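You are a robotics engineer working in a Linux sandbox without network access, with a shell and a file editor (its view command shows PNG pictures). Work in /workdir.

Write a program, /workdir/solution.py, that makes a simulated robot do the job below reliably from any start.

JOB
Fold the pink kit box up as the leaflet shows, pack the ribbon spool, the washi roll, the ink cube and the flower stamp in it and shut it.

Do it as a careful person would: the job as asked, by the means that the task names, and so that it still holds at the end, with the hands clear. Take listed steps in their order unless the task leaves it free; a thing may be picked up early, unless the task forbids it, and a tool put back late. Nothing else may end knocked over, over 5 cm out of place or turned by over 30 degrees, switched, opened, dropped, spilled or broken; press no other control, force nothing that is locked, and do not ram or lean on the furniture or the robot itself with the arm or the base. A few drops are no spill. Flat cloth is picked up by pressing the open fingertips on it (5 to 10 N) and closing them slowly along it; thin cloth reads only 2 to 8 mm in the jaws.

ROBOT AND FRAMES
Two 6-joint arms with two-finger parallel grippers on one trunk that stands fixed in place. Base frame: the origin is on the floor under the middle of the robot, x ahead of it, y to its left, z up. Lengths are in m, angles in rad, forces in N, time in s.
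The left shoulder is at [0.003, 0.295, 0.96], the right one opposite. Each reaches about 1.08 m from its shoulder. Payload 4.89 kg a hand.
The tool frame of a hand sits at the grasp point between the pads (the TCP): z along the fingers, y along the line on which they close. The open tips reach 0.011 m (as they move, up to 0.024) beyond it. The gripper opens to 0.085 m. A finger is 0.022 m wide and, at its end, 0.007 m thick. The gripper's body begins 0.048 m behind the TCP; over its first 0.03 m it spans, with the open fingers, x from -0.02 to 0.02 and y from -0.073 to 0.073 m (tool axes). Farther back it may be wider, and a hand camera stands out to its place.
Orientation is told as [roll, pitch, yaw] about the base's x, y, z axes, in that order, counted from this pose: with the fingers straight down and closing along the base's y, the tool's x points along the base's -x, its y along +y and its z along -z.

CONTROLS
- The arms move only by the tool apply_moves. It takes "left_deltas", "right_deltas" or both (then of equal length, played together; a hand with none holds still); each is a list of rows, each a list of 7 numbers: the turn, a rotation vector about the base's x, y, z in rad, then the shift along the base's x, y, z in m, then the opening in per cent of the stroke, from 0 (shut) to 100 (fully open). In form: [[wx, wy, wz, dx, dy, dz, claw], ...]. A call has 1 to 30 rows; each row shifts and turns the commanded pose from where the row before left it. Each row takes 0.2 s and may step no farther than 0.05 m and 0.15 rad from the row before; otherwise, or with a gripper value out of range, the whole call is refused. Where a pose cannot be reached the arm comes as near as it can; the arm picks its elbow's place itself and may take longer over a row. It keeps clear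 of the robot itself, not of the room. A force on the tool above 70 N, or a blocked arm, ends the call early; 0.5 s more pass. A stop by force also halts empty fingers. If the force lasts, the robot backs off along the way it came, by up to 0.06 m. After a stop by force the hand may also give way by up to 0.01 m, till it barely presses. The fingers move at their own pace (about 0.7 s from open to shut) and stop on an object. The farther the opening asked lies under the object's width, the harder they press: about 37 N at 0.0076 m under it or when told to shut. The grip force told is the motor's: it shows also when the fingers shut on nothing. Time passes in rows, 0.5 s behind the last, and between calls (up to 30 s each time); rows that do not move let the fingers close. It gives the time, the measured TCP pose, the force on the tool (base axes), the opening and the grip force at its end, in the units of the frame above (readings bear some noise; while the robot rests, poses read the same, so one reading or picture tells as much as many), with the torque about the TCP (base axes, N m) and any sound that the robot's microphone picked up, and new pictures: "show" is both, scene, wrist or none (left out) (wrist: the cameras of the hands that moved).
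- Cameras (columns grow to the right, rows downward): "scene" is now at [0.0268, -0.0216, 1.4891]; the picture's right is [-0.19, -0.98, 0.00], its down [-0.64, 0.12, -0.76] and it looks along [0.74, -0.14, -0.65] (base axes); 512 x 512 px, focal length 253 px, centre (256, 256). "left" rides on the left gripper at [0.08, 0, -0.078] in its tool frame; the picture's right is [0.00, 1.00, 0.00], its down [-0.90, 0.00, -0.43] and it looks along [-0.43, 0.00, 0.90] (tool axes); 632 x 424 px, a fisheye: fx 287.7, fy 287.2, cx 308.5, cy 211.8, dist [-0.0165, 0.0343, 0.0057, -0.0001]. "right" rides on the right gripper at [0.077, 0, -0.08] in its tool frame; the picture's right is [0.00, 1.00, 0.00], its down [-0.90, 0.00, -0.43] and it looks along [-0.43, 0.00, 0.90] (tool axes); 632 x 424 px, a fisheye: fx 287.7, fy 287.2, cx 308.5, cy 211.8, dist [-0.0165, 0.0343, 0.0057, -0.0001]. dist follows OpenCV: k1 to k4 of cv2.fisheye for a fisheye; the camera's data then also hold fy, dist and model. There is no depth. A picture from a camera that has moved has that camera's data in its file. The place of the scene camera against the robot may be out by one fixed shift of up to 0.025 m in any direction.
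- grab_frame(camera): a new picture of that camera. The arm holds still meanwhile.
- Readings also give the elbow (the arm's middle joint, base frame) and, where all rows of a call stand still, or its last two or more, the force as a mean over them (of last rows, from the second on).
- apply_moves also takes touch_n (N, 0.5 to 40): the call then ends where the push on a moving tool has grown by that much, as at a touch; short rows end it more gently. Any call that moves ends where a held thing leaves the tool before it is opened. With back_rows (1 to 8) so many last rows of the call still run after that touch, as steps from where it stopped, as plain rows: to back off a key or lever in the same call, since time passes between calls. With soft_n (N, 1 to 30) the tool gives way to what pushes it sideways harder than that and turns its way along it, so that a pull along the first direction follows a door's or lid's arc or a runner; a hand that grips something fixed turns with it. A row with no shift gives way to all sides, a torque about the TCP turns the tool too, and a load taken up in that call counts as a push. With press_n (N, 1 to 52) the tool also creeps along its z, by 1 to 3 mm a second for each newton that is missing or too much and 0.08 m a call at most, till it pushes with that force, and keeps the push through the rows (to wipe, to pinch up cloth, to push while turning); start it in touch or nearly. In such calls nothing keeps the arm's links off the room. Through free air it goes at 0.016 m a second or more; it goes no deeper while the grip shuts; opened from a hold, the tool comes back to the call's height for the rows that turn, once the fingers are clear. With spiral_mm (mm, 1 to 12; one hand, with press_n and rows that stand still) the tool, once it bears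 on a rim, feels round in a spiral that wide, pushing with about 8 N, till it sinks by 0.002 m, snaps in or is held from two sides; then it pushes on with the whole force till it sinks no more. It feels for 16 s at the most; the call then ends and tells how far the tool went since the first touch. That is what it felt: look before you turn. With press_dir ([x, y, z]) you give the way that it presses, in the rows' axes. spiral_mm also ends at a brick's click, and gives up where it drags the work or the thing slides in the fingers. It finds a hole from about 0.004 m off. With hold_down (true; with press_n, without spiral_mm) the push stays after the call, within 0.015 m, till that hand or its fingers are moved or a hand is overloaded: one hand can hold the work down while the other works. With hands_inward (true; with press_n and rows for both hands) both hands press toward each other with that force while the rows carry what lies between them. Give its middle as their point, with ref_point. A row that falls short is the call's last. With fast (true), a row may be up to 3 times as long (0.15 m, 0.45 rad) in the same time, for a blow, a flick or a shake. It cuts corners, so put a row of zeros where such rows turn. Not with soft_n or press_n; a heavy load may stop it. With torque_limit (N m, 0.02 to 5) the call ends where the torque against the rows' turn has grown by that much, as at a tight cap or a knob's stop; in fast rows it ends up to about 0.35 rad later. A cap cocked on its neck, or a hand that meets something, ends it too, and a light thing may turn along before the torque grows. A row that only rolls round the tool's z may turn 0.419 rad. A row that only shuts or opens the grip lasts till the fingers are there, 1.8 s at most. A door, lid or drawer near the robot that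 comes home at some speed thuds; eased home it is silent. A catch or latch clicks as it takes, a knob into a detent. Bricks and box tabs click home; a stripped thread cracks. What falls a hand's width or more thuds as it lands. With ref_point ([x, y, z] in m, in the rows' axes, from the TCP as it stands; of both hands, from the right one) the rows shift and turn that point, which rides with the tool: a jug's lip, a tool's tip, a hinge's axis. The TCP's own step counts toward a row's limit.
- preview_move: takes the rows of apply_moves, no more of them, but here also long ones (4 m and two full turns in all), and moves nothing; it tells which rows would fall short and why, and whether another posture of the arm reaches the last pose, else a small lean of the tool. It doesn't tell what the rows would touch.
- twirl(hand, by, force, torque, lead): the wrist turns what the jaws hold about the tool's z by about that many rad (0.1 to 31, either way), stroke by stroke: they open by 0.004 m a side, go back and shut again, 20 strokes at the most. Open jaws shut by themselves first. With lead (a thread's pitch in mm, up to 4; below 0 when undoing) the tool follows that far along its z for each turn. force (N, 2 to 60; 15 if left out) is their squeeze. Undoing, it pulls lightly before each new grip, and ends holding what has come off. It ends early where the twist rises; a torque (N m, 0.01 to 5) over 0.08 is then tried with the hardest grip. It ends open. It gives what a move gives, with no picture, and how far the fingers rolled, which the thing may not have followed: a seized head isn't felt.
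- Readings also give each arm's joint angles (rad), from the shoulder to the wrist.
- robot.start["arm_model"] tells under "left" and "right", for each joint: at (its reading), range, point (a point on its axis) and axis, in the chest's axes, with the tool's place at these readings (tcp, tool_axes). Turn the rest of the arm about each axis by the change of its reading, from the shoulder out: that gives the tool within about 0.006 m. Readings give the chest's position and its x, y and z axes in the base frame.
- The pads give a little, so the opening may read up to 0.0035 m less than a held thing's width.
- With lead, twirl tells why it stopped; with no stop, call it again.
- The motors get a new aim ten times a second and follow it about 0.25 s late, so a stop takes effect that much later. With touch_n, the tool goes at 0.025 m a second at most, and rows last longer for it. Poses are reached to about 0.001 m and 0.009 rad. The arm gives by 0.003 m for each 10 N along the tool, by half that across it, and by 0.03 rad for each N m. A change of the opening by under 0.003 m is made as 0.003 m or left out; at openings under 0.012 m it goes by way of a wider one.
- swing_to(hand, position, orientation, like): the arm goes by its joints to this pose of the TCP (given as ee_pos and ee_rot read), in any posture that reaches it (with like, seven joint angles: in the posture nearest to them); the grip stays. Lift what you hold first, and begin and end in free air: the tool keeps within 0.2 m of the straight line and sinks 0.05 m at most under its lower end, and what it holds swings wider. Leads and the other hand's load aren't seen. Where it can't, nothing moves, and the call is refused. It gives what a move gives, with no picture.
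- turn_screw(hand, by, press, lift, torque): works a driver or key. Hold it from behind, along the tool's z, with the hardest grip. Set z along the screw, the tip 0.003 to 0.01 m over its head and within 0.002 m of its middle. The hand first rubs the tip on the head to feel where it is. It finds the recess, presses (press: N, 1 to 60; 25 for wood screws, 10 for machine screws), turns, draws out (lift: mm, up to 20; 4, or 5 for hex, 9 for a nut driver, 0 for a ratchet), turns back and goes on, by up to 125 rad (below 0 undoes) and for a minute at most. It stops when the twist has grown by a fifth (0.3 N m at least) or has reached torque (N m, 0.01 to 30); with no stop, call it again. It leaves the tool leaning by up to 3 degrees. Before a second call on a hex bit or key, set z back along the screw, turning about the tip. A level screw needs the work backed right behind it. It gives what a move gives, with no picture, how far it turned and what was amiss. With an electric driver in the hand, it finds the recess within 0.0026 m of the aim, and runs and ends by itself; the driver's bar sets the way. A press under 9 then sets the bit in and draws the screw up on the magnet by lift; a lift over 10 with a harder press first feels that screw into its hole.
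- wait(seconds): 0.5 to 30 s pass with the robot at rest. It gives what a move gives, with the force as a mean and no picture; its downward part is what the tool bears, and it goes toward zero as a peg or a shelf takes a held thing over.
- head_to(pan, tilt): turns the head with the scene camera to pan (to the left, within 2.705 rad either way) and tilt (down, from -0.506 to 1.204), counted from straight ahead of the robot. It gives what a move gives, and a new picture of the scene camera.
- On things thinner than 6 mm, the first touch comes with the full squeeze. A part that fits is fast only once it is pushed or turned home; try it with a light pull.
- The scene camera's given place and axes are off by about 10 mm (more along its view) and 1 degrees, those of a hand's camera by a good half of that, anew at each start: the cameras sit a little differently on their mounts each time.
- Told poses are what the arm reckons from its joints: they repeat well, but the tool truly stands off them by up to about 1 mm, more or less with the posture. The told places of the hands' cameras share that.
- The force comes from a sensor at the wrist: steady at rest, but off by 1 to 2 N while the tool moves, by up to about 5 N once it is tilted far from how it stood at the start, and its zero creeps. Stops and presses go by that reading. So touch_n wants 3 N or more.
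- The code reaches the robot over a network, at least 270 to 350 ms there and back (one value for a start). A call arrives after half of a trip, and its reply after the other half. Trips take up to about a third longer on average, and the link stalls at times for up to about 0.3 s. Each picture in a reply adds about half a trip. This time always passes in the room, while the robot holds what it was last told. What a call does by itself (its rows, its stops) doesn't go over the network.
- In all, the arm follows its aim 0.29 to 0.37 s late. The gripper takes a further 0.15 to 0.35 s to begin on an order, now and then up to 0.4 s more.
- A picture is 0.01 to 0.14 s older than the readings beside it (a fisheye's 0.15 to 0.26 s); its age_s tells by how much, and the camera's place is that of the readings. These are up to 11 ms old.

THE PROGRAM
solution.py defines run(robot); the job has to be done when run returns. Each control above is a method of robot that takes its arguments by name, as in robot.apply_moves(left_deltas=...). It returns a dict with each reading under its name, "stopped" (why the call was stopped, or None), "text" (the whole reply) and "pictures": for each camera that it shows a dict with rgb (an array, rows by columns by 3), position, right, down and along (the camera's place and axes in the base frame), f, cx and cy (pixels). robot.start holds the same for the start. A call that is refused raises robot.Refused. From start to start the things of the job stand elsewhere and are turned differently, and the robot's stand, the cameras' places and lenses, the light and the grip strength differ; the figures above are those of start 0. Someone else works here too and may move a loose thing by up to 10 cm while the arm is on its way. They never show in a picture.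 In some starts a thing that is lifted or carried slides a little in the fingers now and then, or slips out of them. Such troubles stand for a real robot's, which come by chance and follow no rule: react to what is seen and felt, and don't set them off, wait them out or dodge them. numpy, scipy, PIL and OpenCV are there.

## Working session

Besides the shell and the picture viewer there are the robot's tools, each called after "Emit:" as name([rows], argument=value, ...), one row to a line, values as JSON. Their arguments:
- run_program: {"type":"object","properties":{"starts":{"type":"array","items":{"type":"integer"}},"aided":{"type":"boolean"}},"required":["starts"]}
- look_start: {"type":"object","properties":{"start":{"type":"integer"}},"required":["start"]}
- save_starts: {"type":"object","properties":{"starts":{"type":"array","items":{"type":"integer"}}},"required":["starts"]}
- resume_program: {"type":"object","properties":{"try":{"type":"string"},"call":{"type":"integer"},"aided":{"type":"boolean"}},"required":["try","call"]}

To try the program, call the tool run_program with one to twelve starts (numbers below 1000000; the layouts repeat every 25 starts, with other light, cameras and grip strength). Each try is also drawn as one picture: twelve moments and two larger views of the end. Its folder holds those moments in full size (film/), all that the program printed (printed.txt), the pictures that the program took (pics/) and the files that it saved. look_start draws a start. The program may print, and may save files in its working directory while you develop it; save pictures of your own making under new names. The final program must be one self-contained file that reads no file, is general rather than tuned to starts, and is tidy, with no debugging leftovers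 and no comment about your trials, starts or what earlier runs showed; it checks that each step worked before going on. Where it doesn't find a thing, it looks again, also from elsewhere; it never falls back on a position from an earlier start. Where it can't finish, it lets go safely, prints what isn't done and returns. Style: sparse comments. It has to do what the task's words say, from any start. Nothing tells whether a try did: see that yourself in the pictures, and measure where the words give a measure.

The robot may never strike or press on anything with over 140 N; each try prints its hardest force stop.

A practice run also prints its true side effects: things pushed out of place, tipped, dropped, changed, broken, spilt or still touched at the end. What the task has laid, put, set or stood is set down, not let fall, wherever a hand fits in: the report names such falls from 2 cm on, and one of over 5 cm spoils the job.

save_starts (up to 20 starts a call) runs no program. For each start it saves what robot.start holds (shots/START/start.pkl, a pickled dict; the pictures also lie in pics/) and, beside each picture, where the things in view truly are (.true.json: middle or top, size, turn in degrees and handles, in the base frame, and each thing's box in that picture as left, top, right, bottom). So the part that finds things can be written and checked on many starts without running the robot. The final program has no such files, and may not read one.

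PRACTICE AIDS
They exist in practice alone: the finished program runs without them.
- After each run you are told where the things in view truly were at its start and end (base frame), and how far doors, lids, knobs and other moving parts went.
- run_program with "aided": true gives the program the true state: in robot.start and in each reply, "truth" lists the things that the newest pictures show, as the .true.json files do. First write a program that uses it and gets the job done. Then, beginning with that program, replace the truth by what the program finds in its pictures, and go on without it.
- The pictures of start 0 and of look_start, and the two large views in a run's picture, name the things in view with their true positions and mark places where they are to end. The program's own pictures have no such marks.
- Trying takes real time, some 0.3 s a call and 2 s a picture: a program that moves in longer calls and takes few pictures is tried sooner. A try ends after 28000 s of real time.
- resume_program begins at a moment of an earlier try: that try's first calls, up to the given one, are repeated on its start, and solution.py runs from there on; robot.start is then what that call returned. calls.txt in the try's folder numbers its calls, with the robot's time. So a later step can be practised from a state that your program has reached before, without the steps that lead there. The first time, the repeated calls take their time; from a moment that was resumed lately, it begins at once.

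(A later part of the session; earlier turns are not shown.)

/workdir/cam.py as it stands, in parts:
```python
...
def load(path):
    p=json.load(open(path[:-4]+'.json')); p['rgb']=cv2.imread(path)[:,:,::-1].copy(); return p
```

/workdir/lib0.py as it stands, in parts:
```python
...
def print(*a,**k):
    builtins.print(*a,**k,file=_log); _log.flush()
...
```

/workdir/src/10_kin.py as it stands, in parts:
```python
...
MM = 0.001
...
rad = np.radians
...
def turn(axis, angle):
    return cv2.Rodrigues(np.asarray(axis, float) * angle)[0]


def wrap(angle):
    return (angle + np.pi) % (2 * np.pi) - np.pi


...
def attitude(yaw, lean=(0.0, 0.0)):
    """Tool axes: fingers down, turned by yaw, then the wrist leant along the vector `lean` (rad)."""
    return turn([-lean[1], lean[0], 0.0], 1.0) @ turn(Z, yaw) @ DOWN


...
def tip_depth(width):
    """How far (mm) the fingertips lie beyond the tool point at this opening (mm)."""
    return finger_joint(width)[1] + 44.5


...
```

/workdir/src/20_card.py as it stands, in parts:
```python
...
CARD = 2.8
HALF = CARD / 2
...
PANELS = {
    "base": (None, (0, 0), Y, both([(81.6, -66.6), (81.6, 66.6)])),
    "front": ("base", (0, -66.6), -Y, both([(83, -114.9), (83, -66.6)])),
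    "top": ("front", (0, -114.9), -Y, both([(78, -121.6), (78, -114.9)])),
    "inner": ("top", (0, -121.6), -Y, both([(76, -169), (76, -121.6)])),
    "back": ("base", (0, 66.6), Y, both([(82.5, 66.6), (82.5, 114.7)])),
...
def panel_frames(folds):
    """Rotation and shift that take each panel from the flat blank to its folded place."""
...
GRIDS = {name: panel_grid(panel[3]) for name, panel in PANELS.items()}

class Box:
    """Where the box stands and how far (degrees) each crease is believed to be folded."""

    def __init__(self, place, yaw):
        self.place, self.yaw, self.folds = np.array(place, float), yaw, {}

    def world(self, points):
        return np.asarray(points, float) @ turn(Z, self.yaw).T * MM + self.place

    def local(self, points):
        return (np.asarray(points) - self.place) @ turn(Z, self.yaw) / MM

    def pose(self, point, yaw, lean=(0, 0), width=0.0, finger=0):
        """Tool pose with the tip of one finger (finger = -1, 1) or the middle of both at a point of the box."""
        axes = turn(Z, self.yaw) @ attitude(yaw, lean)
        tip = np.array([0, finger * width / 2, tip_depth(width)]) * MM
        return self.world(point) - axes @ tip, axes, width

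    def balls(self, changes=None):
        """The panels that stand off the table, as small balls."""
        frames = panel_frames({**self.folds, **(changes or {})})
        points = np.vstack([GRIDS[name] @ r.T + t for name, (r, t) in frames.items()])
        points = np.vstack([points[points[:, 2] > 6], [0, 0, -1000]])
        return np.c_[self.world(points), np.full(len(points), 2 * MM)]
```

View /workdir/v.png

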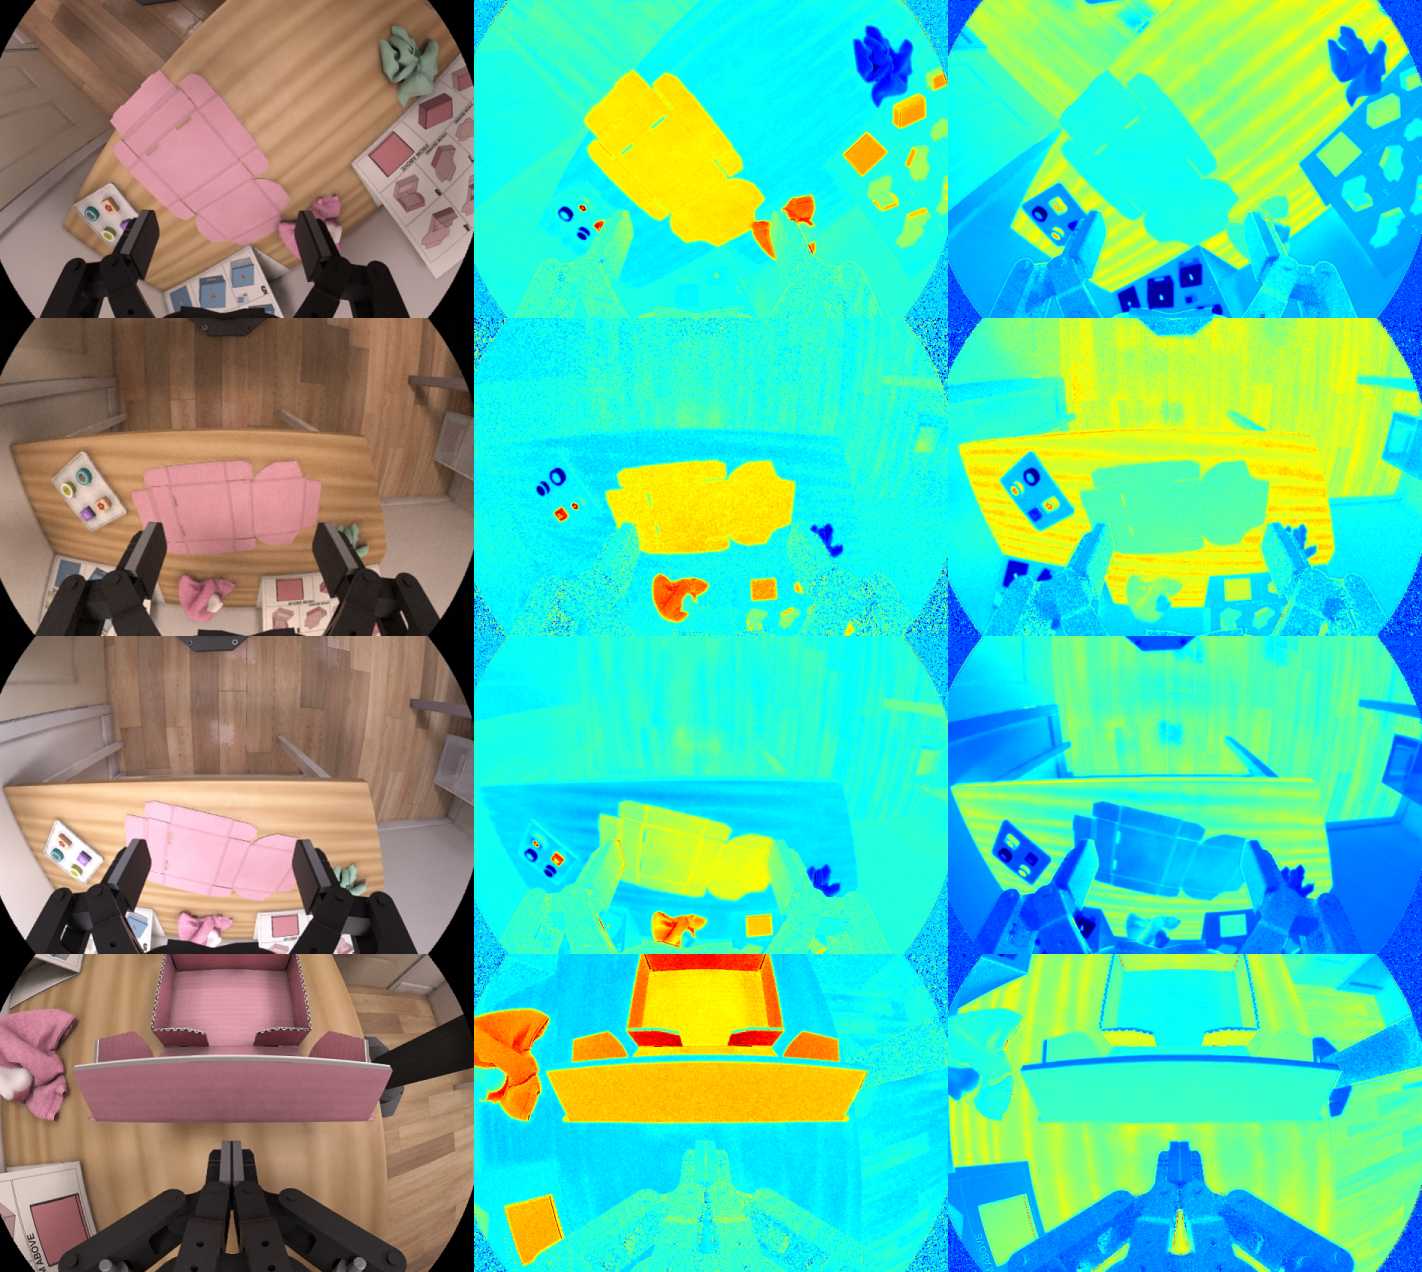

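```bash
cd /workdir && python3 - <<'E'
s=open('src/20_card.py').read()
i=s.index('class Box:')
s=s[:i]+'''def panel_sides(outline):
    """The outline's sides: first corner, last corner and outward normal of each."""
    first = np.array(outline, float)
    last = np.roll(first, -1, axis=0)
    normals = (last - first)[:, ::-1] * [1, -1] / np.linalg.norm(last - first, axis=1)[:, None]
    return first, last, normals * np.sign(np.sum(normals * (first - first.mean(0)), axis=1))[:, None]


def panel_rim(outline, pitch=5.0):
    return np.array([(*(a + (b - a) * s / length), *normal) for a, b, normal in zip(*panel_sides(outline))
                     for length in [np.linalg.norm(b - a)] for s in np.arange(3, length - 2.5, pitch)])


SIDES = {name: panel_sides(panel[3]) for name, panel in PANELS.items()}
RIMS = {name: panel_rim(panel[3]) for name, panel in PANELS.items()}


class Box:
    """Where the box stands and how far (degrees) each crease is believed to be folded."""

    def __init__(self, place, yaw, folds=()):
        self.place, self.yaw, self.folds = np.array(place, float), float(yaw), dict(folds)
        self.axes = turn(Z, self.yaw)

    def folded(self, changes):
        return Box(self.place, self.yaw, {**self.folds, **changes})

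    def way(self, step):
        return np.asarray(step, float) @ self.axes.T * MM

    def world(self, points):
        return self.way(points) + self.place

    def local(self, points):
        return (np.asarray(points) - self.place) @ self.axes / MM

    def apart(self, other):
        """By how much (mm) the two places differ at the base's corners."""
        corners = [(x, y, 0) for x, y in PANELS["base"][3]]
        return np.linalg.norm((self.world(corners) - other.world(corners))[:, :2], axis=1).max() / MM

    def pose(self, point, yaw, lean=(0, 0), width=0.0, finger=0):
        """Tool pose with the tip of one finger (finger = -1, 1) or the middle of both at a point of the box."""
        axes = self.axes @ attitude(yaw, lean)
        tip = np.array([0, finger * width / 2, tip_depth(width)]) * MM
        return self.world(point) - axes @ tip, axes, width

    def points(self, names=PANELS):
        frames = panel_frames(self.folds)
        return np.vstack([GRIDS[name] @ frames[name][0].T + frames[name][1] for name in names])

    def balls(self):
        """The panels that stand off the table, as small balls."""
        points = self.points()
        points = np.vstack([points[points[:, 2] > 6], [0, 0, -1000]])
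        return np.c_[self.world(points), np.full(len(points), 2 * MM)]

    def hides(self, eye, rays, margin=0.0):
        """Which rays from the eye meet the card."""
        met = np.zeros(len(rays), bool)
        for name, (rotation, shift) in panel_frames(self.folds).items():
            start, ways = (self.local(eye) - shift) @ rotation, rays @ self.axes @ rotation
            for level in (0.0, CARD):
                far = (level - start[2]) / np.where(abs(ways[:, 2]) < 1e-9, 1e-9, ways[:, 2])
                first, _, normals = SIDES[name]
                out = (start[:2] + far[:, None] * ways[:, :2]) @ normals.T - np.sum(first * normals, axis=1)
                met |= (far > 0) & (out.max(1) < margin)
        return met
'''
open('src/20_card.py','w').write(s)
open('src/25_vision.py','w').write('''

# ---------------------------------------------------------------- pictures

PINK = 0.07
MOUNT_PLAY = {"scene": [0.02] * 3 + [0.02] * 3, "left": [0.012] * 3 + [0.006] * 3, "right": [0.012] * 3 + [0.006] * 3}


class View:
    """A picture with its camera; `mounts` holds each camera's error of turn and place, in its own axes."""

    def __init__(self, name, picture, mounts):
        self.name, self.picture, self.mounts = name, picture, mounts
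        self.told = np.array([picture["right"], picture["down"], picture["along"]], float).T
        self.focal = np.array([picture["f"], picture.get("fy", picture["f"])], float)
        self.centre = np.array([picture["cx"], picture["cy"]], float)
        self.lens = np.array(picture["dist"], float) if picture.get("model") == "fisheye" else None
        self.rgb = cv2.GaussianBlur(np.asarray(picture["rgb"], np.float32), (0, 0), 0.8)
        red, green, blue = cv2.split(self.rgb)
        self.light, self.magenta = red + green + blue, red - 2 * green + blue
        self.pink, self.yellow = self.magenta / (self.light + 45), (green - blue) / (self.light + 45)
        self.card = ((self.pink > PINK) & (self.light > 90)).astype(np.float32)
        self.wood = ((self.pink < 0.04) & (self.pink > -0.08) & (self.yellow > 0.06) & (self.light > 120)).astype(np.float32)

    @property
    def eye(self):
        return self.picture["position"] + self.told @ self.mounts[self.name][3:]

    @property
    def axes(self):
        return self.told @ turn(self.mounts[self.name][:3], 1.0)

    def project(self, points):
        seen = (np.asarray(points) - self.eye) @ self.axes
        if self.lens is None:
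            return self.centre + self.focal * seen[..., :2] / np.maximum(seen[..., 2:], 1e-3)
        size = np.linalg.norm(seen[..., :2], axis=-1, keepdims=True) + 1e-12
        angle = np.arctan2(size, seen[..., 2:])
        bent = angle * np.polyval([*self.lens[::-1], 1.0], np.minimum(angle, 1.5) ** 2)
        return self.centre + self.focal * bent * seen[..., :2] / size

    def rays(self, pixels):
        flat = (np.asarray(pixels, float) - self.centre) / self.focal
        if self.lens is None:
            return np.c_[flat, np.ones(len(flat))] @ self.axes.T
        bent = angle = np.linalg.norm(flat, axis=1) + 1e-12
        for _ in range(8):
            angle = bent / np.polyval([*self.lens[::-1], 1.0], np.minimum(angle, 1.5) ** 2)
        return np.c_[flat * (np.sin(angle) / bent)[:, None], np.cos(angle)] @ self.axes.T

    def on_level(self, rays, z):
        return self.eye + rays * ((z - self.eye[2]) / np.minimum(rays[:, 2:], -1e-3))

    def read(self, channel, pixels):
        return ndimage.map_coordinates(channel, [pixels[..., 1], pixels[..., 0]], order=1)

    def from_above(self, channel, middle, size, pitch):
        """The channel as it lies on the level of `middle`; rows run along x, columns along y."""
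        steps = (np.arange(size) - (size - 1) / 2) * pitch
        grid = np.stack([*np.meshgrid(steps, steps, indexing="ij"), np.zeros((size, size))], axis=-1) + middle
        return cv2.remap(channel, self.project(grid).astype(np.float32), None, cv2.INTER_LINEAR)


def search_box(view, box, yaws, span, pitch=0.005):
    """The best match of the box's outline, at any of the yaws and up to `span` from its believed place."""
    size = 2 * int(0.4 / pitch) + 1
    wide = size + 2 * int(span / pitch)
    card, wood = (view.from_above(channel, box.place, wide, pitch) for channel in (view.card, view.wood))
    frames, best = panel_frames(box.folds), (-np.inf, box)
    for yaw in yaws:
        trial, shape = Box(box.place, yaw), np.zeros((size, size), np.uint8)
        for name, (rotation, shift) in frames.items():
            corners = trial.world([rotation @ [x, y, HALF] + shift for x, y in PANELS[name][3]])
            cells = (view.on_level(corners - view.eye, box.place[2]) - box.place)[:, 1::-1] / pitch + size // 2
            cv2.fillConvexPoly(shape, np.round(np.clip(cells, -999, 999) * 16).astype(np.int32), 1, shift=4)
        border = cv2.dilate(shape, np.ones((9, 9), np.uint8)) - shape
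        match = (cv2.matchTemplate(card - 2 * wood, shape.astype(np.float32), cv2.TM_CCORR)
                 - 1.5 * cv2.matchTemplate(card, border.astype(np.float32), cv2.TM_CCORR)) * pitch**2
        if match.max() > best[0]:
            step = (np.array(np.unravel_index(match.argmax(), match.shape)) - len(match) // 2) * pitch
            best = (match.max(), Box(box.place + [*step, 0], yaw, box.folds))
    return best


def outline(view, box):
    """The places where the card should border on something else: panel, point on it, pixel, outward normal."""
    names, points, placed = [], [], []
    for name, (rotation, shift) in panel_frames(box.folds).items():
        rim = RIMS[name]
        face = np.full(len(rim), CARD if (box.local(view.eye) - shift) @ rotation[:, 2] > HALF else 0.0)
        names += [name] * len(rim)
        points.append(np.c_[rim[:, :2], face])
        placed.append([np.c_[rim[:, :2] + step, face] @ rotation.T + shift
                       for step in (0, rim[:, 2:], rim[:, :1:-1] * [1, -1])])
    pixels, outward, onward = view.project(box.world(np.concatenate(placed, axis=1)))
    normals = (onward - pixels)[:, ::-1] * [1, -1]
    normals *= (np.sign(np.sum(normals * (outward - pixels), axis=1)) / (np.linalg.norm(normals, axis=1) + 1e-9))[:, None]
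    height, width = view.light.shape
    keep = np.flatnonzero((pixels > 10).all(1) & (pixels < [width - 10, height - 10]).all(1)
                          & (np.linalg.norm(pixels - view.centre, axis=1) < 300))
    for step in (3, 8):
        keep = keep[~box.hides(view.eye, view.rays(pixels[keep] + step * normals[keep]))]
    return [names[i] for i in keep], np.vstack(points)[keep], pixels[keep], normals[keep]


def edges(view, box, reach):
    """Like outline, but with the pixels moved to the nearest edge of the pink; those without one are left out."""
    names, points, pixels, normals = outline(view, box)
    steps = np.arange(-reach - 6, reach + 6.1, 0.5)
    lines = pixels[:, None] + steps[:, None] * normals[:, None]
    magenta, pink, light = (view.read(channel, lines) for channel in (view.magenta, view.pink, view.light))
    at = np.arange(12, len(steps) - 12)
    fall = magenta[:, :-4] - magenta[:, 4:]
    before, here, after = fall[:, at - 3], fall[:, at - 2], fall[:, at - 1]
    good = ((here >= before) & (here > after) & (pink[:, at - 6] > PINK) & (pink[:, at + 7] < PINK)
            & (here > 0.25 * magenta[:, at - 6]) & (light[:, at + 12] > 0.45 * light[:, at - 6]))
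    offsets = steps[at] + 0.25 * (before - after) / np.minimum(before - 2 * here + after, -1e-6)
    keep = np.flatnonzero(good.any(1))
    offset = offsets[keep, np.where(good, abs(offsets), 1e9)[keep].argmin(1)]
    return [names[i] for i in keep], points[keep], pixels[keep] + offset[:, None] * normals[keep], normals[keep]


def fit_box(views, box, reaches=(14, 6, 3), level=None, calibrate=False):
    """Fits place and folds, the table's level within `level` and the mounts if asked. Also gives the doubt in mm."""
    creases = [name for name, angle in box.folds.items() if angle]
    cameras = sorted({view.name for view in views}) if calibrate else []
    mounts = views[0].mounts
    prior = np.r_[box.place, box.yaw, [box.folds[name] for name in creases], np.zeros(6 * len(cameras))]
    play = np.r_[0.05, 0.05, level or 1e-5, 0.3, [3.0] * len(creases), np.ravel([MOUNT_PLAY[name] for name in cameras])]
    guess = np.r_[np.zeros(4 + len(creases)), np.ravel([mounts[name] / MOUNT_PLAY[name] for name in cameras])]

    def unpack(guess):
        values = prior + play * guess
        mounts.update(zip(cameras, values[4 + len(creases):].reshape(-1, 6)))
        return Box(values[:3], values[3], zip(creases, values[4:]))

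    def misfit(guess, found):
        trial = unpack(guess)
        frames = panel_frames(trial.folds)
        rotations, shifts = (np.array(part) for part in zip(*frames.values()))
        errors = []
        for view, (panels, points, pixels, normals) in zip(views, found):
            placed = np.einsum("nij,nj->ni", rotations[panels], points) + shifts[panels]
            errors.append(np.sum((view.project(trial.world(placed)) - pixels) * normals, axis=1))
        return np.concatenate(errors)

    for reach in reaches:
        found = [edges(view, unpack(guess), reach) for view in views]
        found = [(np.array([list(PANELS).index(name) for name in names], int), *rest) for names, *rest in found]
        for _ in range(4):
            errors = misfit(guess, found)
            slopes = np.array([misfit(guess + step, found) - errors for step in 1e-3 * np.eye(len(guess))]).T / 1e-3
            weights = 0.15 / (1 + (errors / (0.3 * reach)) ** 2)
            spread = np.linalg.inv(slopes.T * weights @ slopes + np.eye(len(guess)))
            guess = guess - spread @ (slopes.T * weights @ errors + guess)
    sigma = np.sqrt(np.diag(spread)) * play
    FIT.update(n=len(errors), rms=np.sqrt(np.mean(errors**2)) if len(errors) else 9, sigma=sigma)
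    return unpack(guess), math.hypot(sigma[0], sigma[1], 0.1 * sigma[3]) / MM


def discord(view, box):
    """The share of the expected outline that has bare table inside it or card outside it."""
    _, _, pixels, normals = outline(view, box)
    inside, outside = pixels - 4 * normals, pixels + 4 * normals
    covered = box.hides(view.eye, view.rays(inside))
    wrong = (covered & (view.read(view.wood, inside) > 0.5)) | (view.read(view.card, outside) > 0.5)
    right = (view.read(view.card, inside) > 0.5) & (view.read(view.wood, outside) > 0.5)
    return (wrong.sum() + 3) / (wrong.sum() + right.sum() + 3)


def likeliest_folds(view, box, choices):
    """Of several sets of folds, the one that fits the picture best; the first wins a tie."""
    trials = [box.folded(choice) for choice in choices]
    points = np.unique(np.vstack([trial.points() for trial in trials]).round(), axis=0)
    rays = box.world(points) - view.eye
    pixels = view.project(box.world(points))
    card, wood = view.read(view.card, pixels) > 0.5, view.read(view.wood, pixels) > 0.5
    faults = np.array([(wood & trial.hides(view.eye, rays, -2)).sum() + (card & ~trial.hides(view.eye, rays, 2)).sum()
                       for trial in trials])
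    FIT.update(faults=faults)
    return choices[np.flatnonzero(faults <= 1.1 * faults.min() + 6)[0]]
''')
E
cat > tv.py <<'E'
import numpy as np,pickle,json,time,sys,cam,glob
G={'FIT':{}}
for f in ('10_kin','20_card','25_vision'): exec(compile(open(f'src/{f}.py').read(),f,'exec'),G)
globals().update(G)
def truth(n):
    T={}
    for c in ('scene','left','right'):
        for t in json.load(open(f'shots/{n}/pics/000_{c}.true.json'))['things']: T[t['name']]=t
    return T
def draw(view,box,reach=3):
    im=np.ascontiguousarray(view.picture['rgb'][:,:,::-1]); im=cv2.resize(im,None,fx=2,fy=2,interpolation=cv2.INTER_CUBIC)
    for p in outline(view,box)[2]: cv2.circle(im,tuple(np.round((p+.25)*2*8).astype(int)),8,(255,0,0),-1,shift=3)
    for p in edges(view,box,reach)[2]: cv2.circle(im,tuple(np.round((p+.25)*2*8).astype(int)),8,(0,255,0),-1,shift=3)
    return im
E
cat > /tmp/t.py <<'E'
exec(open('tv.py').read())
for n in range(25):
    s=pickle.load(open(f'shots/{n}/start.pkl','rb')); T=truth(n)['pink kit box']
    m={k:np.zeros(6) for k in MOUNT_PLAY}; t0=time.time()
    v=View('scene',s['pictures']['scene'],m)
    mid=v.on_level(v.axes[:,2][None],0.74)[0]
    sc,b=search_box(v,Box(mid,0),rad(range(0,360,6)),0.45,0.008)
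    sc,b=search_box(v,b,b.yaw+rad(range(-6,7,2)),0.04)
    b2,d=fit_box([v],b,(5,3))
    t1=time.time()-t0
    w=View('left',s['pictures']['left'],m)
    sc2,c=search_box(w,b2,b2.yaw+rad(range(-8,9,2)),0.06); c,d2=fit_box([w],c)
    print(n,'%.3f'%sc,((b2.place[:2]-T['centre'][:2])*1000).round(),round(np.degrees(wrap(b2.yaw-rad(T['yaw']))),1),round(d,1),round(discord(v,b2),2),'| %.3f'%sc2,((c.place[:2]-T['centre'][:2])*1000).round(),round(np.degrees(wrap(c.yaw-rad(T['yaw']))),1),round(d2,1),round(discord(w,c),2),FIT['n'],round(FIT['rms'],2),round(t1,1),round(time.time()-t0,1))
E
python3 /tmp/t.py
```

```text
0 0.097 [-41. -19.] 0.5 2.1 0.03 | 0.090 [-10.   4.] 0.2 1.0 0.01 231 0.66 0.4 0.6
1 0.090 [22. -0.] -0.3 4.0 0.17 | 0.090 [ 4. -6.] -0.0 1.0 0.14 194 1.15 0.3 0.6
2 0.096 [-7.  2.] 1.4 2.4 0.03 | 0.086 [-1.  2.] 0.8 1.0 0.04 218 1.1 0.3 0.5
3 0.097 [-13.   3.] 0.4 2.6 0.03 | 0.095 [1. 3.] 1.1 1.0 0.04 205 1.08 0.3 0.6
4 0.092 [-5. 22.] 0.6 3.4 0.12 | 0.096 [ 8. -2.] 0.4 0.8 0.05 249 1.02 0.3 0.6
5 0.089 [ 51. -15.] 0.7 3.0 0.12 | 0.091 [3. 2.] 0.6 1.0 0.08 216 1.29 0.3 0.6
6 0.091 [19. 25.] -0.4 2.7 0.14 | 0.092 [-4. -8.] -0.1 0.8 0.03 237 0.71 0.3 0.6
7 0.099 [-11.  18.] -0.9 2.1 0.03 | 0.093 [-6. -8.] -0.8 0.7 0.02 233 0.82 0.3 0.6
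8 0.097 [ 9. -5.] -0.8 2.1 0.06 | 0.085 [ 6. -1.] 0.8 1.0 0.05 189 1.89 0.3 0.4
9 0.098 [ 15. -28.] 0.4 2.5 0.05 | 0.091 [8. 3.] 0.3 1.3 0.44 149 1.62 0.2 0.4
10 0.023 [399. 391.] -28.1 7.8 0.87 | 0.020 [412. 331.] -38.9 5.2 1.0 31 1.46 0.3 0.5
11 0.096 [-17.  22.] 0.1 2.1 0.02 | 0.091 [-5.  2.] 0.0 0.8 0.06 218 0.88 0.3 0.6
12 0.099 [ 10. -14.] -0.7 2.0 0.03 | 0.096 [ 5. -6.] 0.2 1.0 0.03 233 0.95 0.3 0.5
13 0.095 [ 6. 21.] 0.4 2.6 0.02 | 0.087 [ 2. -8.] 1.8 1.5 0.29 154 2.19 0.3 0.5
14 0.087 [-26.   8.] -1.7 3.1 0.02 | 0.091 [-3. -6.] 0.1 1.0 0.02 202 0.57 0.3 0.5
15 0.095 [-12.  12.] 0.7 3.3 0.11 | 0.081 [-1. -1.] -0.1 1.0 0.05 217 0.88 0.3 0.5
16 0.091 [-14. -24.] -0.9 2.7 0.02 | 0.074 [ 2. -1.] 0.1 1.3 0.31 130 1.67 0.3 0.5
17 0.097 [32. 19.] 0.2 2.8 0.06 | 0.082 [ 3. -2.] -0.6 0.9 0.01 224 0.48 0.3 0.5
18 0.098 [-7. 38.] 0.3 2.3 0.06 | 0.089 [ 2. -2.] -0.1 0.8 0.04 227 1.36 0.3 0.5
19 0.080 [36. -9.] 0.4 3.1 0.36 | 0.096 [11.  4.] -0.8 1.0 0.02 236 0.93 0.3 0.5
20 0.095 [14. 33.] 0.3 2.4 0.05 | 0.093 [ 1. -7.] 0.0 1.2 0.16 189 0.62 0.3 0.5
21 0.095 [-21.  21.] 0.1 2.4 0.11 | 0.097 [-3. -4.] -0.0 1.1 0.09 234 1.11 0.3 0.5
22 0.096 [13. 11.] 1.3 2.6 0.05 | 0.084 [-1. -5.] -0.5 0.9 0.03 222 1.92 0.3 0.5
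23 0.098 [24. 15.] 1.0 2.3 0.01 | 0.085 [-6. -6.] -0.3 1.0 0.01 223 0.8 0.3 0.6
24 0.090 [ 12. -17.] 0.1 3.6 0.09 | 0.078 [-1.  7.] 0.3 1.2 0.02 221 1.31 0.3 0.5
```

```bash
cd /workdir && cat > /tmp/t.py <<'E'
exec(open('tv.py').read())
for n in range(25):
    s=pickle.load(open(f'shots/{n}/start.pkl','rb')); T=truth(n)['pink kit box']
    m={k:np.zeros(6) for k in MOUNT_PLAY}
    b=Box(T['centre'][:2]+[0.74],rad(T['yaw'])); out=''
    for c in ('scene','left'):
        v=View(c,s['pictures'][c],m)
        P=v.project(b.world(np.array([(x,y,0) for x in range(-50,51,10) for y in range(-80,150,10)])))
        Q=v.project(b.world(np.array([(x,y,0) for x in (-190,-170,170,190) for y in range(-150,250,10)])))
        w=(v.read(v.yellow,Q)>0.05)&(v.read(v.pink,Q)<0.06)
        f=lambda ch,P,q=50: np.percentile(v.read(ch,P),q)
        out+=' | %s card m%.3f(%.3f) y%.3f L%3.0f wood m%.3f(%.3f) y%.3f(%.3f) L%3.0f'%(c[0],f(v.pink,P),f(v.pink,P,10),f(v.yellow,P),f(v.light,P),f(v.pink,Q[w]),f(v.pink,Q[w],90),f(v.yellow,Q[w]),f(v.yellow,Q[w],15),f(v.light,Q[w]))
    print('%2d'%n,out)
E
python3 /tmp/t.py
```

```text
 0  | s card m0.151(0.146) y-0.025 L402 wood m0.024(0.033) y0.077(0.072) L341 | l card m0.133(0.122) y-0.024 L499 wood m0.008(0.031) y0.075(0.064) L424
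 1  | s card m0.130(0.125) y-0.010 L507 wood m0.001(0.010) y0.090(0.086) L417 | l card m0.115(0.111) y-0.011 L564 wood m-0.011(-0.007) y0.089(0.082) L470
 2  | s card m0.141(0.136) y-0.029 L396 wood m0.012(0.018) y0.072(0.067) L318 | l card m0.135(0.126) y-0.032 L427 wood m0.007(0.016) y0.071(0.065) L348
 3  | s card m0.133(0.129) y-0.011 L431 wood m0.008(0.023) y0.085(0.071) L342 | l card m0.122(0.118) y-0.019 L508 wood m-0.005(0.036) y0.081(0.061) L398
 4  | s card m0.141(0.138) y-0.018 L462 wood m0.019(0.027) y0.081(0.077) L361 | l card m0.136(0.133) y-0.021 L534 wood m0.017(0.022) y0.074(0.066) L430
 5  | s card m0.147(0.143) y-0.007 L486 wood m0.034(0.055) y0.088(0.070) L357 | l card m0.139(0.134) y-0.011 L474 wood m0.019(0.048) y0.086(0.073) L351
 6  | s card m0.134(0.129) y0.002 L489 wood m0.013(0.018) y0.097(0.091) L412 | l card m0.117(0.109) y-0.011 L551 wood m0.004(0.027) y0.081(0.073) L470
 7  | s card m0.135(0.130) y-0.025 L573 wood m0.024(0.034) y0.075(0.069) L446 | l card m0.102(0.095) y-0.027 L656 wood m0.009(0.023) y0.067(0.059) L520
 8  | s card m0.137(0.134) y0.001 L565 wood m0.020(0.042) y0.094(0.087) L461 | l card m0.095(0.049) y-0.008 L603 wood m0.001(0.010) y0.085(0.075) L509
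 9  | s card m0.127(0.123) y-0.028 L567 wood m0.006(0.022) y0.071(0.060) L432 | l card m0.134(0.129) y-0.016 L582 wood m0.026(0.055) y0.077(0.065) L443
10  | s card m0.146(0.142) y-0.001 L341 wood m0.024(0.029) y0.091(0.087) L249 | l card m0.137(0.133) y-0.007 L520 wood m0.018(0.030) y0.090(0.085) L390
11  | s card m0.131(0.127) y-0.007 L438 wood m0.010(0.024) y0.088(0.070) L335 | l card m0.135(0.131) y-0.017 L465 wood m0.014(0.024) y0.078(0.071) L341
12  | s card m0.139(0.135) y-0.014 L530 wood m0.019(0.032) y0.087(0.082) L390 | l card m0.123(0.120) y-0.020 L513 wood m0.000(0.019) y0.081(0.072) L384
13  | s card m0.116(0.112) y-0.011 L614 wood m-0.010(0.003) y0.091(0.084) L476 | l card m0.094(0.084) y-0.013 L658 wood m-0.009(0.020) y0.087(0.077) L536
14  | s card m0.124(0.118) y-0.015 L486 wood m-0.000(0.011) y0.082(0.075) L454 | l card m0.132(0.124) y-0.011 L592 wood m0.008(0.024) y0.085(0.078) L517
15  | s card m0.138(0.136) y-0.005 L450 wood m0.017(0.024) y0.092(0.085) L352 | l card m0.112(0.038) y-0.006 L570 wood m0.010(0.015) y0.087(0.077) L472
16  | s card m0.125(0.123) y-0.003 L508 wood m0.005(0.028) y0.092(0.082) L368 | l card m0.083(0.073) y-0.006 L660 wood m0.000(0.037) y0.086(0.070) L490
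17  | s card m0.127(0.122) y-0.016 L504 wood m0.002(0.025) y0.080(0.072) L416 | l card m0.125(0.037) y-0.016 L565 wood m0.003(0.009) y0.082(0.074) L487
18  | s card m0.137(0.135) y-0.027 L474 wood m0.013(0.021) y0.074(0.068) L348 | l card m0.136(0.089) y-0.027 L514 wood m0.013(0.031) y0.074(0.065) L374
19  | s card m0.146(0.140) y-0.008 L447 wood m0.031(0.056) y0.085(0.065) L374 | l card m0.126(0.122) y-0.017 L506 wood m0.002(0.039) y0.081(0.062) L396
20  | s card m0.134(0.127) y-0.026 L557 wood m0.015(0.024) y0.070(0.063) L478 | l card m0.109(0.090) y-0.028 L668 wood m0.005(0.013) y0.065(0.057) L583
21  | s card m0.131(0.127) y-0.018 L495 wood m0.003(0.009) y0.081(0.075) L410 | l card m0.133(0.129) y-0.018 L594 wood m0.012(0.018) y0.078(0.068) L490
22  | s card m0.129(0.126) y-0.030 L565 wood m0.003(0.017) y0.069(0.061) L441 | l card m0.091(0.081) y-0.027 L685 wood m0.005(0.011) y0.073(0.063) L578
23  | s card m0.115(0.110) y-0.021 L446 wood m-0.013(0.007) y0.081(0.069) L351 | l card m0.121(0.115) y-0.017 L513 wood m-0.005(0.026) y0.082(0.072) L423
24  | s card m0.134(0.130) y-0.031 L464 wood m0.003(0.030) y0.068(0.059) L397 | l card m0.136(0.045) y-0.008 L466 wood m0.019(0.029) y0.083(0.077) L451
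```

```bash
cd /workdir && python3 - <<'E'
s=open('src/25_vision.py').read()
s=s.replace('''        self.pink, self.yellow = self.magenta / (self.light + 45), (green - blue) / (self.light + 45)
        self.card = ((self.pink > PINK) & (self.light > 90)).astype(np.float32)
        self.wood = ((self.pink < 0.04) & (self.pink > -0.08) & (self.yellow > 0.06) & (self.light > 120)).astype(np.float32)
''','''        self.red, self.yellow = (red - green) / (self.light + 45), (green - blue) / (self.light + 45)
        self.pink = np.minimum(self.red - 2 * self.yellow, 2 * self.red)
        self.card = ((self.pink > PINK) & (self.light > 90)).astype(np.float32)
        self.wood = ((self.pink < -0.02) & (self.red > 0.02) & (self.light > 120)).astype(np.float32)
''')
open('src/25_vision.py','w').write(s)
E
cat > /tmp/t.py <<'E'
exec(open('tv.py').read())
acc=0;wt=0; xs=np.arange(-145,145,0.25); ys=np.arange(-185,290,0.25)
Gd=np.stack([*np.meshgrid(xs,ys,indexing='ij'),np.full((len(xs),len(ys)),2.8)],-1)
def add(w,c,k=1):
    global acc,wt
    P=w.project(c.world(Gd)).astype(np.float32)
    im=cv2.remap(np.asarray(w.picture['rgb'],np.float32),P,None,cv2.INTER_CUBIC); L=cv2.remap(w.light,P,None,cv2.INTER_LINEAR)
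    ok=(cv2.erode(cv2.blur(L,(21,21)),np.ones((41,41)))>0.5*np.median(L))[...,None]*k
    acc=acc+im*ok/np.median(L); wt=wt+ok
for n in range(25):
    s=pickle.load(open(f'shots/{n}/start.pkl','rb')); T=truth(n)['pink kit box']
    m={k:np.zeros(6) for k in MOUNT_PLAY}
    v=View('scene',s['pictures']['scene'],m)
    sc,b=search_box(v,Box([.75,.05,.74],0),rad(range(0,360,6)),0.5,0.008)
    w=View('left',s['pictures']['left'],m)
    sc2,c=search_box(w,b,b.yaw+rad(range(-8,9,2)),0.07); c,d2=fit_box([w],c,calibrate=True)
    print(n,'%.3f %.3f'%(sc,sc2),((c.place[:2]-T['centre'][:2])*1000).round(),round(np.degrees(wrap(c.yaw-rad(T['yaw']))),1),round(d2,1),round(discord(w,c),2),FIT['n'],round(FIT['rms'],2),np.degrees(m['left'][:3]).round(1),(m['left'][3:]*1000).round(1))
m={k:np.zeros(6) for k in MOUNT_PLAY}
V=[View('left',cam.load(f'runs/003_start10/pics/{i:03d}_left.png'),m) for i in (0,10,11,12,13)]
c,d=fit_box(V,Box([.774,-.039,.74],rad(6)),(14,6,3,3),calibrate=True); print(c.place,np.degrees(c.yaw),d,FIT,m)
for w in V[1:]: add(w,c)
im=acc/np.maximum(wt,1e-6)*520
im=np.clip(im,0,255).astype(np.uint8)[:,:,::-1].copy()
for name,p in PANELS.items():
    q=np.array([[(y-ys[0])*4,(x-xs[0])*4] for x,y in p[3]])
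    cv2.polylines(im,[np.round(q).astype(np.int32)],True,(255,0,0),1)
cv2.imwrite('v.png',im)
E
python3 /tmp/t.py
```

```text
0 0.095 0.090 [-9.  1.] 0.3 10.2 0.01 231 0.56 [ 0.1 -0.2 -0.1] [ 0.1  0.8 -1.5]
1 0.089 0.089 [-1. -5.] -0.0 9.8 0.13 198 0.74 [0.5 0.  0. ] [-0.  -0.6  1.7]
2 0.096 0.087 [-4.  1.] 0.6 10.0 0.01 224 0.55 [0.1 0.1 0. ] [-0.  -2.   4.6]
3 0.093 0.095 [-2.  4.] 0.9 10.0 0.01 213 0.58 [0.1 0.4 0.2] [-0.1 -1.7  3.8]
4 0.090 0.094 [10. -6.] 0.5 9.6 0.05 250 0.64 [-0.1 -0.5 -0.2] [ 0.1  1.  -2.2]
5 0.099 0.091 [1. 3.] 0.5 9.9 0.01 228 0.51 [0.1 0.2 0.1] [-0.1 -2.4  5.2]
6 0.095 0.090 [-2. -9.] -0.2 9.7 0.01 238 0.64 [-0.3 -0.1 -0. ] [ 0.  -0.5  0.9]
7 0.097 0.091 [-5. -5.] -0.9 9.4 0.02 233 0.63 [-0.3  0.5  0.2] [-0.1 -0.2  0.5]
8 0.095 0.084 [0. 2.] 0.7 9.5 0.01 220 0.73 [0.5 0.3 0.1] [-0.1 -2.   4.5]
9 0.097 0.094 [-1. -1.] 0.4 9.7 0.01 232 0.65 [0.3 0.1 0.1] [-0.1 -4.9 10.7]
10 0.095 0.097 [1. 5.] -0.6 10.2 0.01 227 0.5 [ 0.3 -0.2 -0.1] [ 0.  -1.3  3. ]
11 0.086 0.090 [-3.  2.] 0.0 9.5 0.02 216 0.6 [-0.3 -0.1 -0. ] [ 0.   0.4 -1. ]
12 0.092 0.096 [ 2. -6.] 0.3 10.1 0.01 235 0.55 [0.1 0.  0. ] [-0.  -1.4  3. ]
13 0.089 0.087 [-10.  -4.] 0.7 10.2 0.02 209 0.7 [1.1 0.5 0.2] [-0.1 -3.9  8.8]
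14 0.078 0.088 [-2. -5.] 0.0 10.1 0.01 202 0.55 [-0.2  0.1  0.1] [ 0.  -0.6  1.2]
15 0.091 0.077 [ 2. -1.] -0.2 10.2 0.02 220 0.47 [-0.3  0.2  0.1] [-0.   1.  -2.3]
16 0.081 0.073 [ 6. -5.] -0.1 9.4 0.03 230 0.72 [-0.6  0.1  0.1] [ 0.   3.8 -8.1]
17 0.097 0.082 [ 3. -1.] -0.7 10.2 0.01 222 0.45 [-0.1  0.2  0.1] [-0.  -0.1  0.1]
18 0.099 0.089 [-1. -1.] -0.1 9.7 0.01 232 0.56 [0.3 0.2 0.1] [-0.1 -1.4  3.1]
19 0.090 0.095 [7. 2.] -0.6 10.1 0.02 236 0.56 [ 0.2 -0.1 -0. ] [-0.  -1.   2.3]
20 0.094 0.092 [ 2. -7.] 0.0 10.3 0.16 189 0.52 [-0.1 -0.  -0. ] [ 0.1  0.1 -0.3]
21 0.090 0.097 [-8. -5.] -0.0 9.9 0.08 240 0.6 [ 0.3 -0.1 -0.1] [ 0.  -1.3  3.1]
22 0.099 0.081 [2. 1.] -0.3 9.5 0.01 238 0.65 [-0.4  0.6  0.3] [-0.1  2.2 -4.8]
23 0.094 0.083 [-3. -5.] -0.4 10.2 0.01 223 0.53 [-0.2  0.1  0.1] [-0.   1.  -2.2]
24 0.097 0.074 [4. 8.] 0.2 10.2 0.01 221 0.44 [-0.4  0.   0. ] [ 0.   1.5 -3.2]
[ 0.77362258 -0.03212389  0.73999995] 5.525088865137916 6.200297822671711 {'n': 1104, 'rms': np.float64(0.9788293301317262), 'sigma': array([1.71197511e-03, 5.95517893e-03, 9.99975172e-06, 2.20631350e-03,
       1.78621336e-03, 1.45096891e-03, 2.00845847e-03, 5.92440220e-03,
       1.87053781e-03, 4.42318785e-04])} {'scene': array([0., 0., 0., 0., 0., 0.]), 'left': array([ 0.00757892, -0.00026283, -0.00197332, -0.0007885 , -0.00142269,
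        0.00035244]), 'right': array([0., 0., 0., 0., 0., 0.])}
```

View /workdir/v.png

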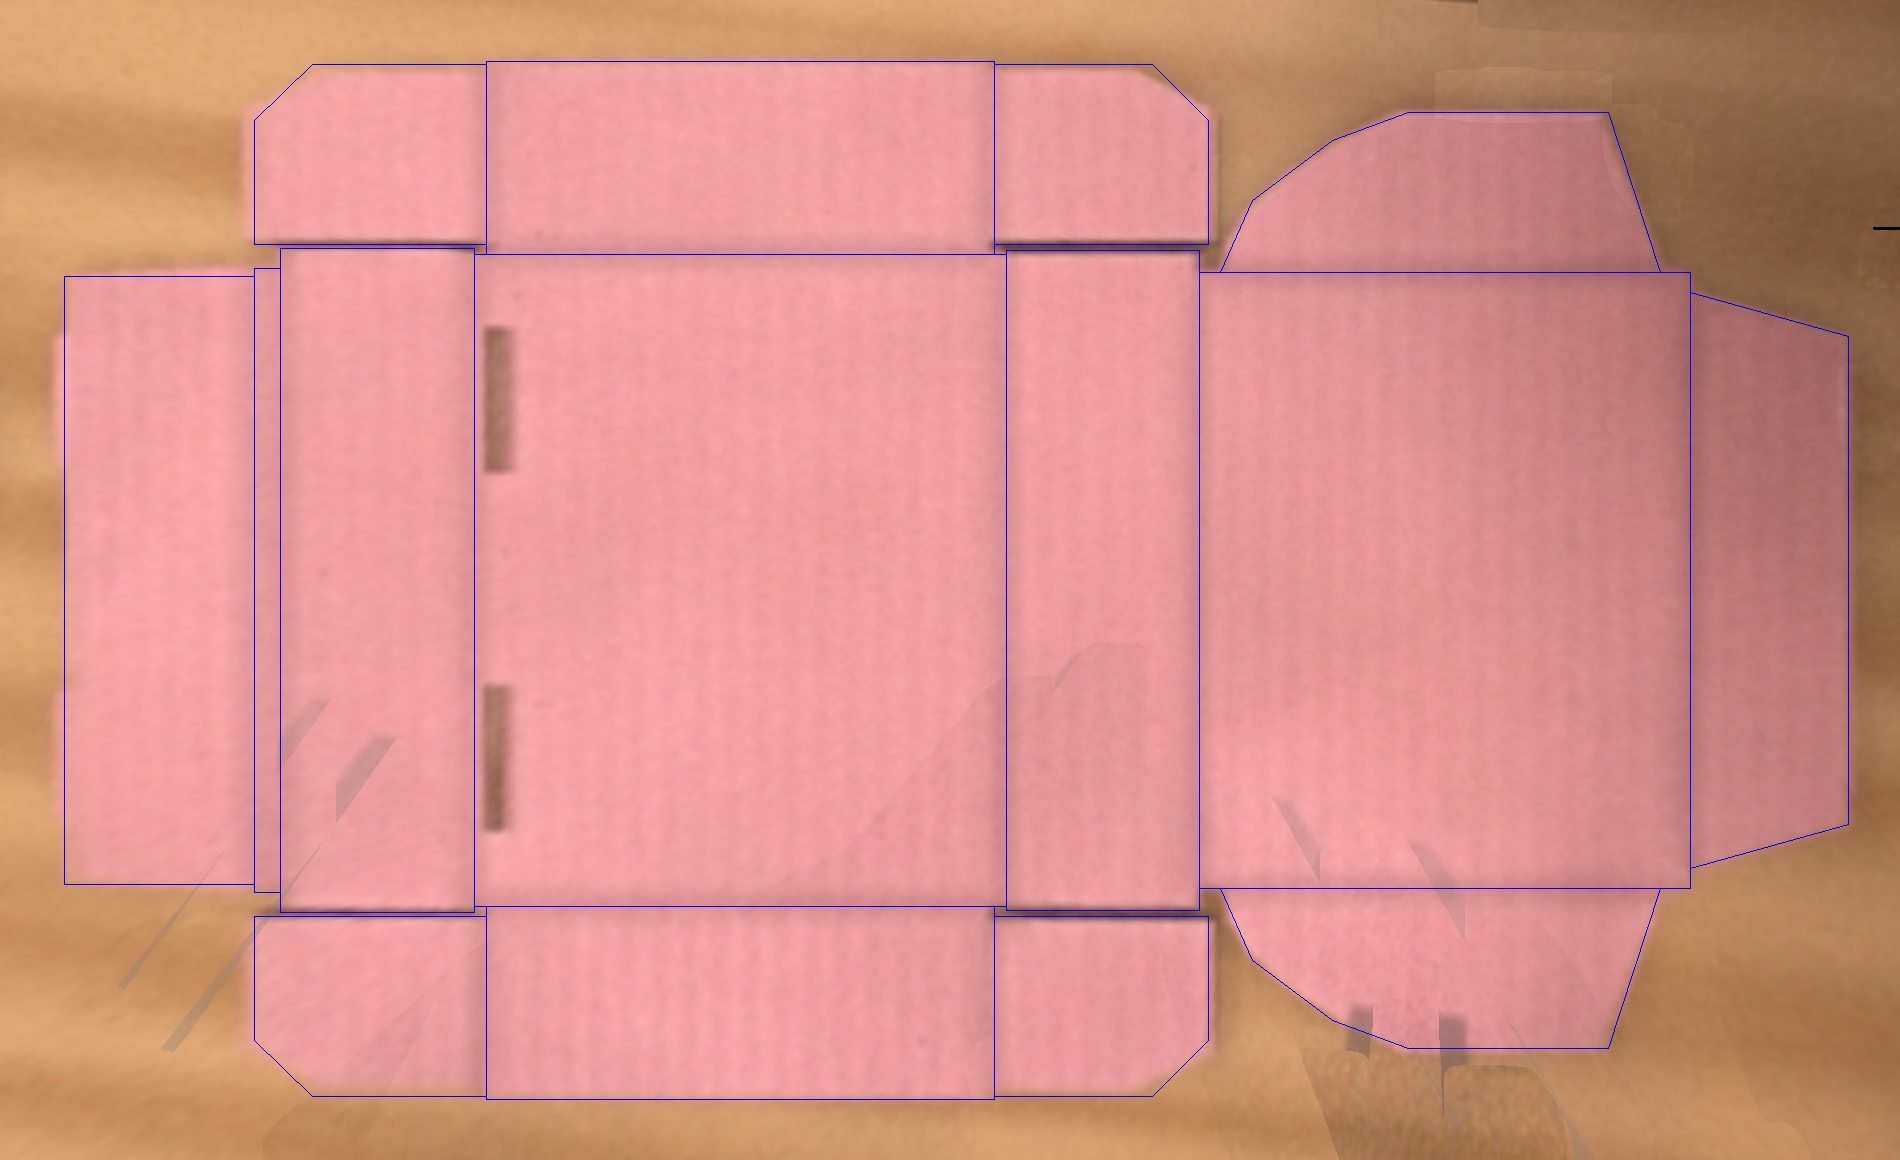

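```bash
cd /workdir && cat > /tmp/t.py <<'E'
exec(open('tv.py').read())
tiles=[]
for n in range(25):
    s=pickle.load(open(f'shots/{n}/start.pkl','rb')); T=truth(n)['pink kit box']
    m={k:np.zeros(6) for k in MOUNT_PLAY}
    v=View('scene',s['pictures']['scene'],m)
    sc,b=search_box(v,Box([.75,.05,.74],0),rad(range(0,360,6)),0.5,0.008)
    P=v.from_above(v.pink,b.place,301,0.005); Rr=v.from_above(v.red,b.place,301,0.005); L=v.from_above(v.light,b.place,301,0.005); W=v.from_above(v.wood,b.place,301,0.005)>0.5
    near=W[110:190,110:190]; p0=np.median(P[110:190,110:190][near])
    im=cv2.applyColorMap(np.clip((P-p0+0.05)/0.15*255,0,255).astype(np.uint8),cv2.COLORMAP_JET)[::-1,::-1][50:270]
    tiles.append(np.ascontiguousarray(im))
cv2.imwrite('v.png',np.vstack([np.hstack(tiles[i*5:i*5+5]) for i in range(5)]))
E
python3 /tmp/t.py
```

```text
(no output)
```

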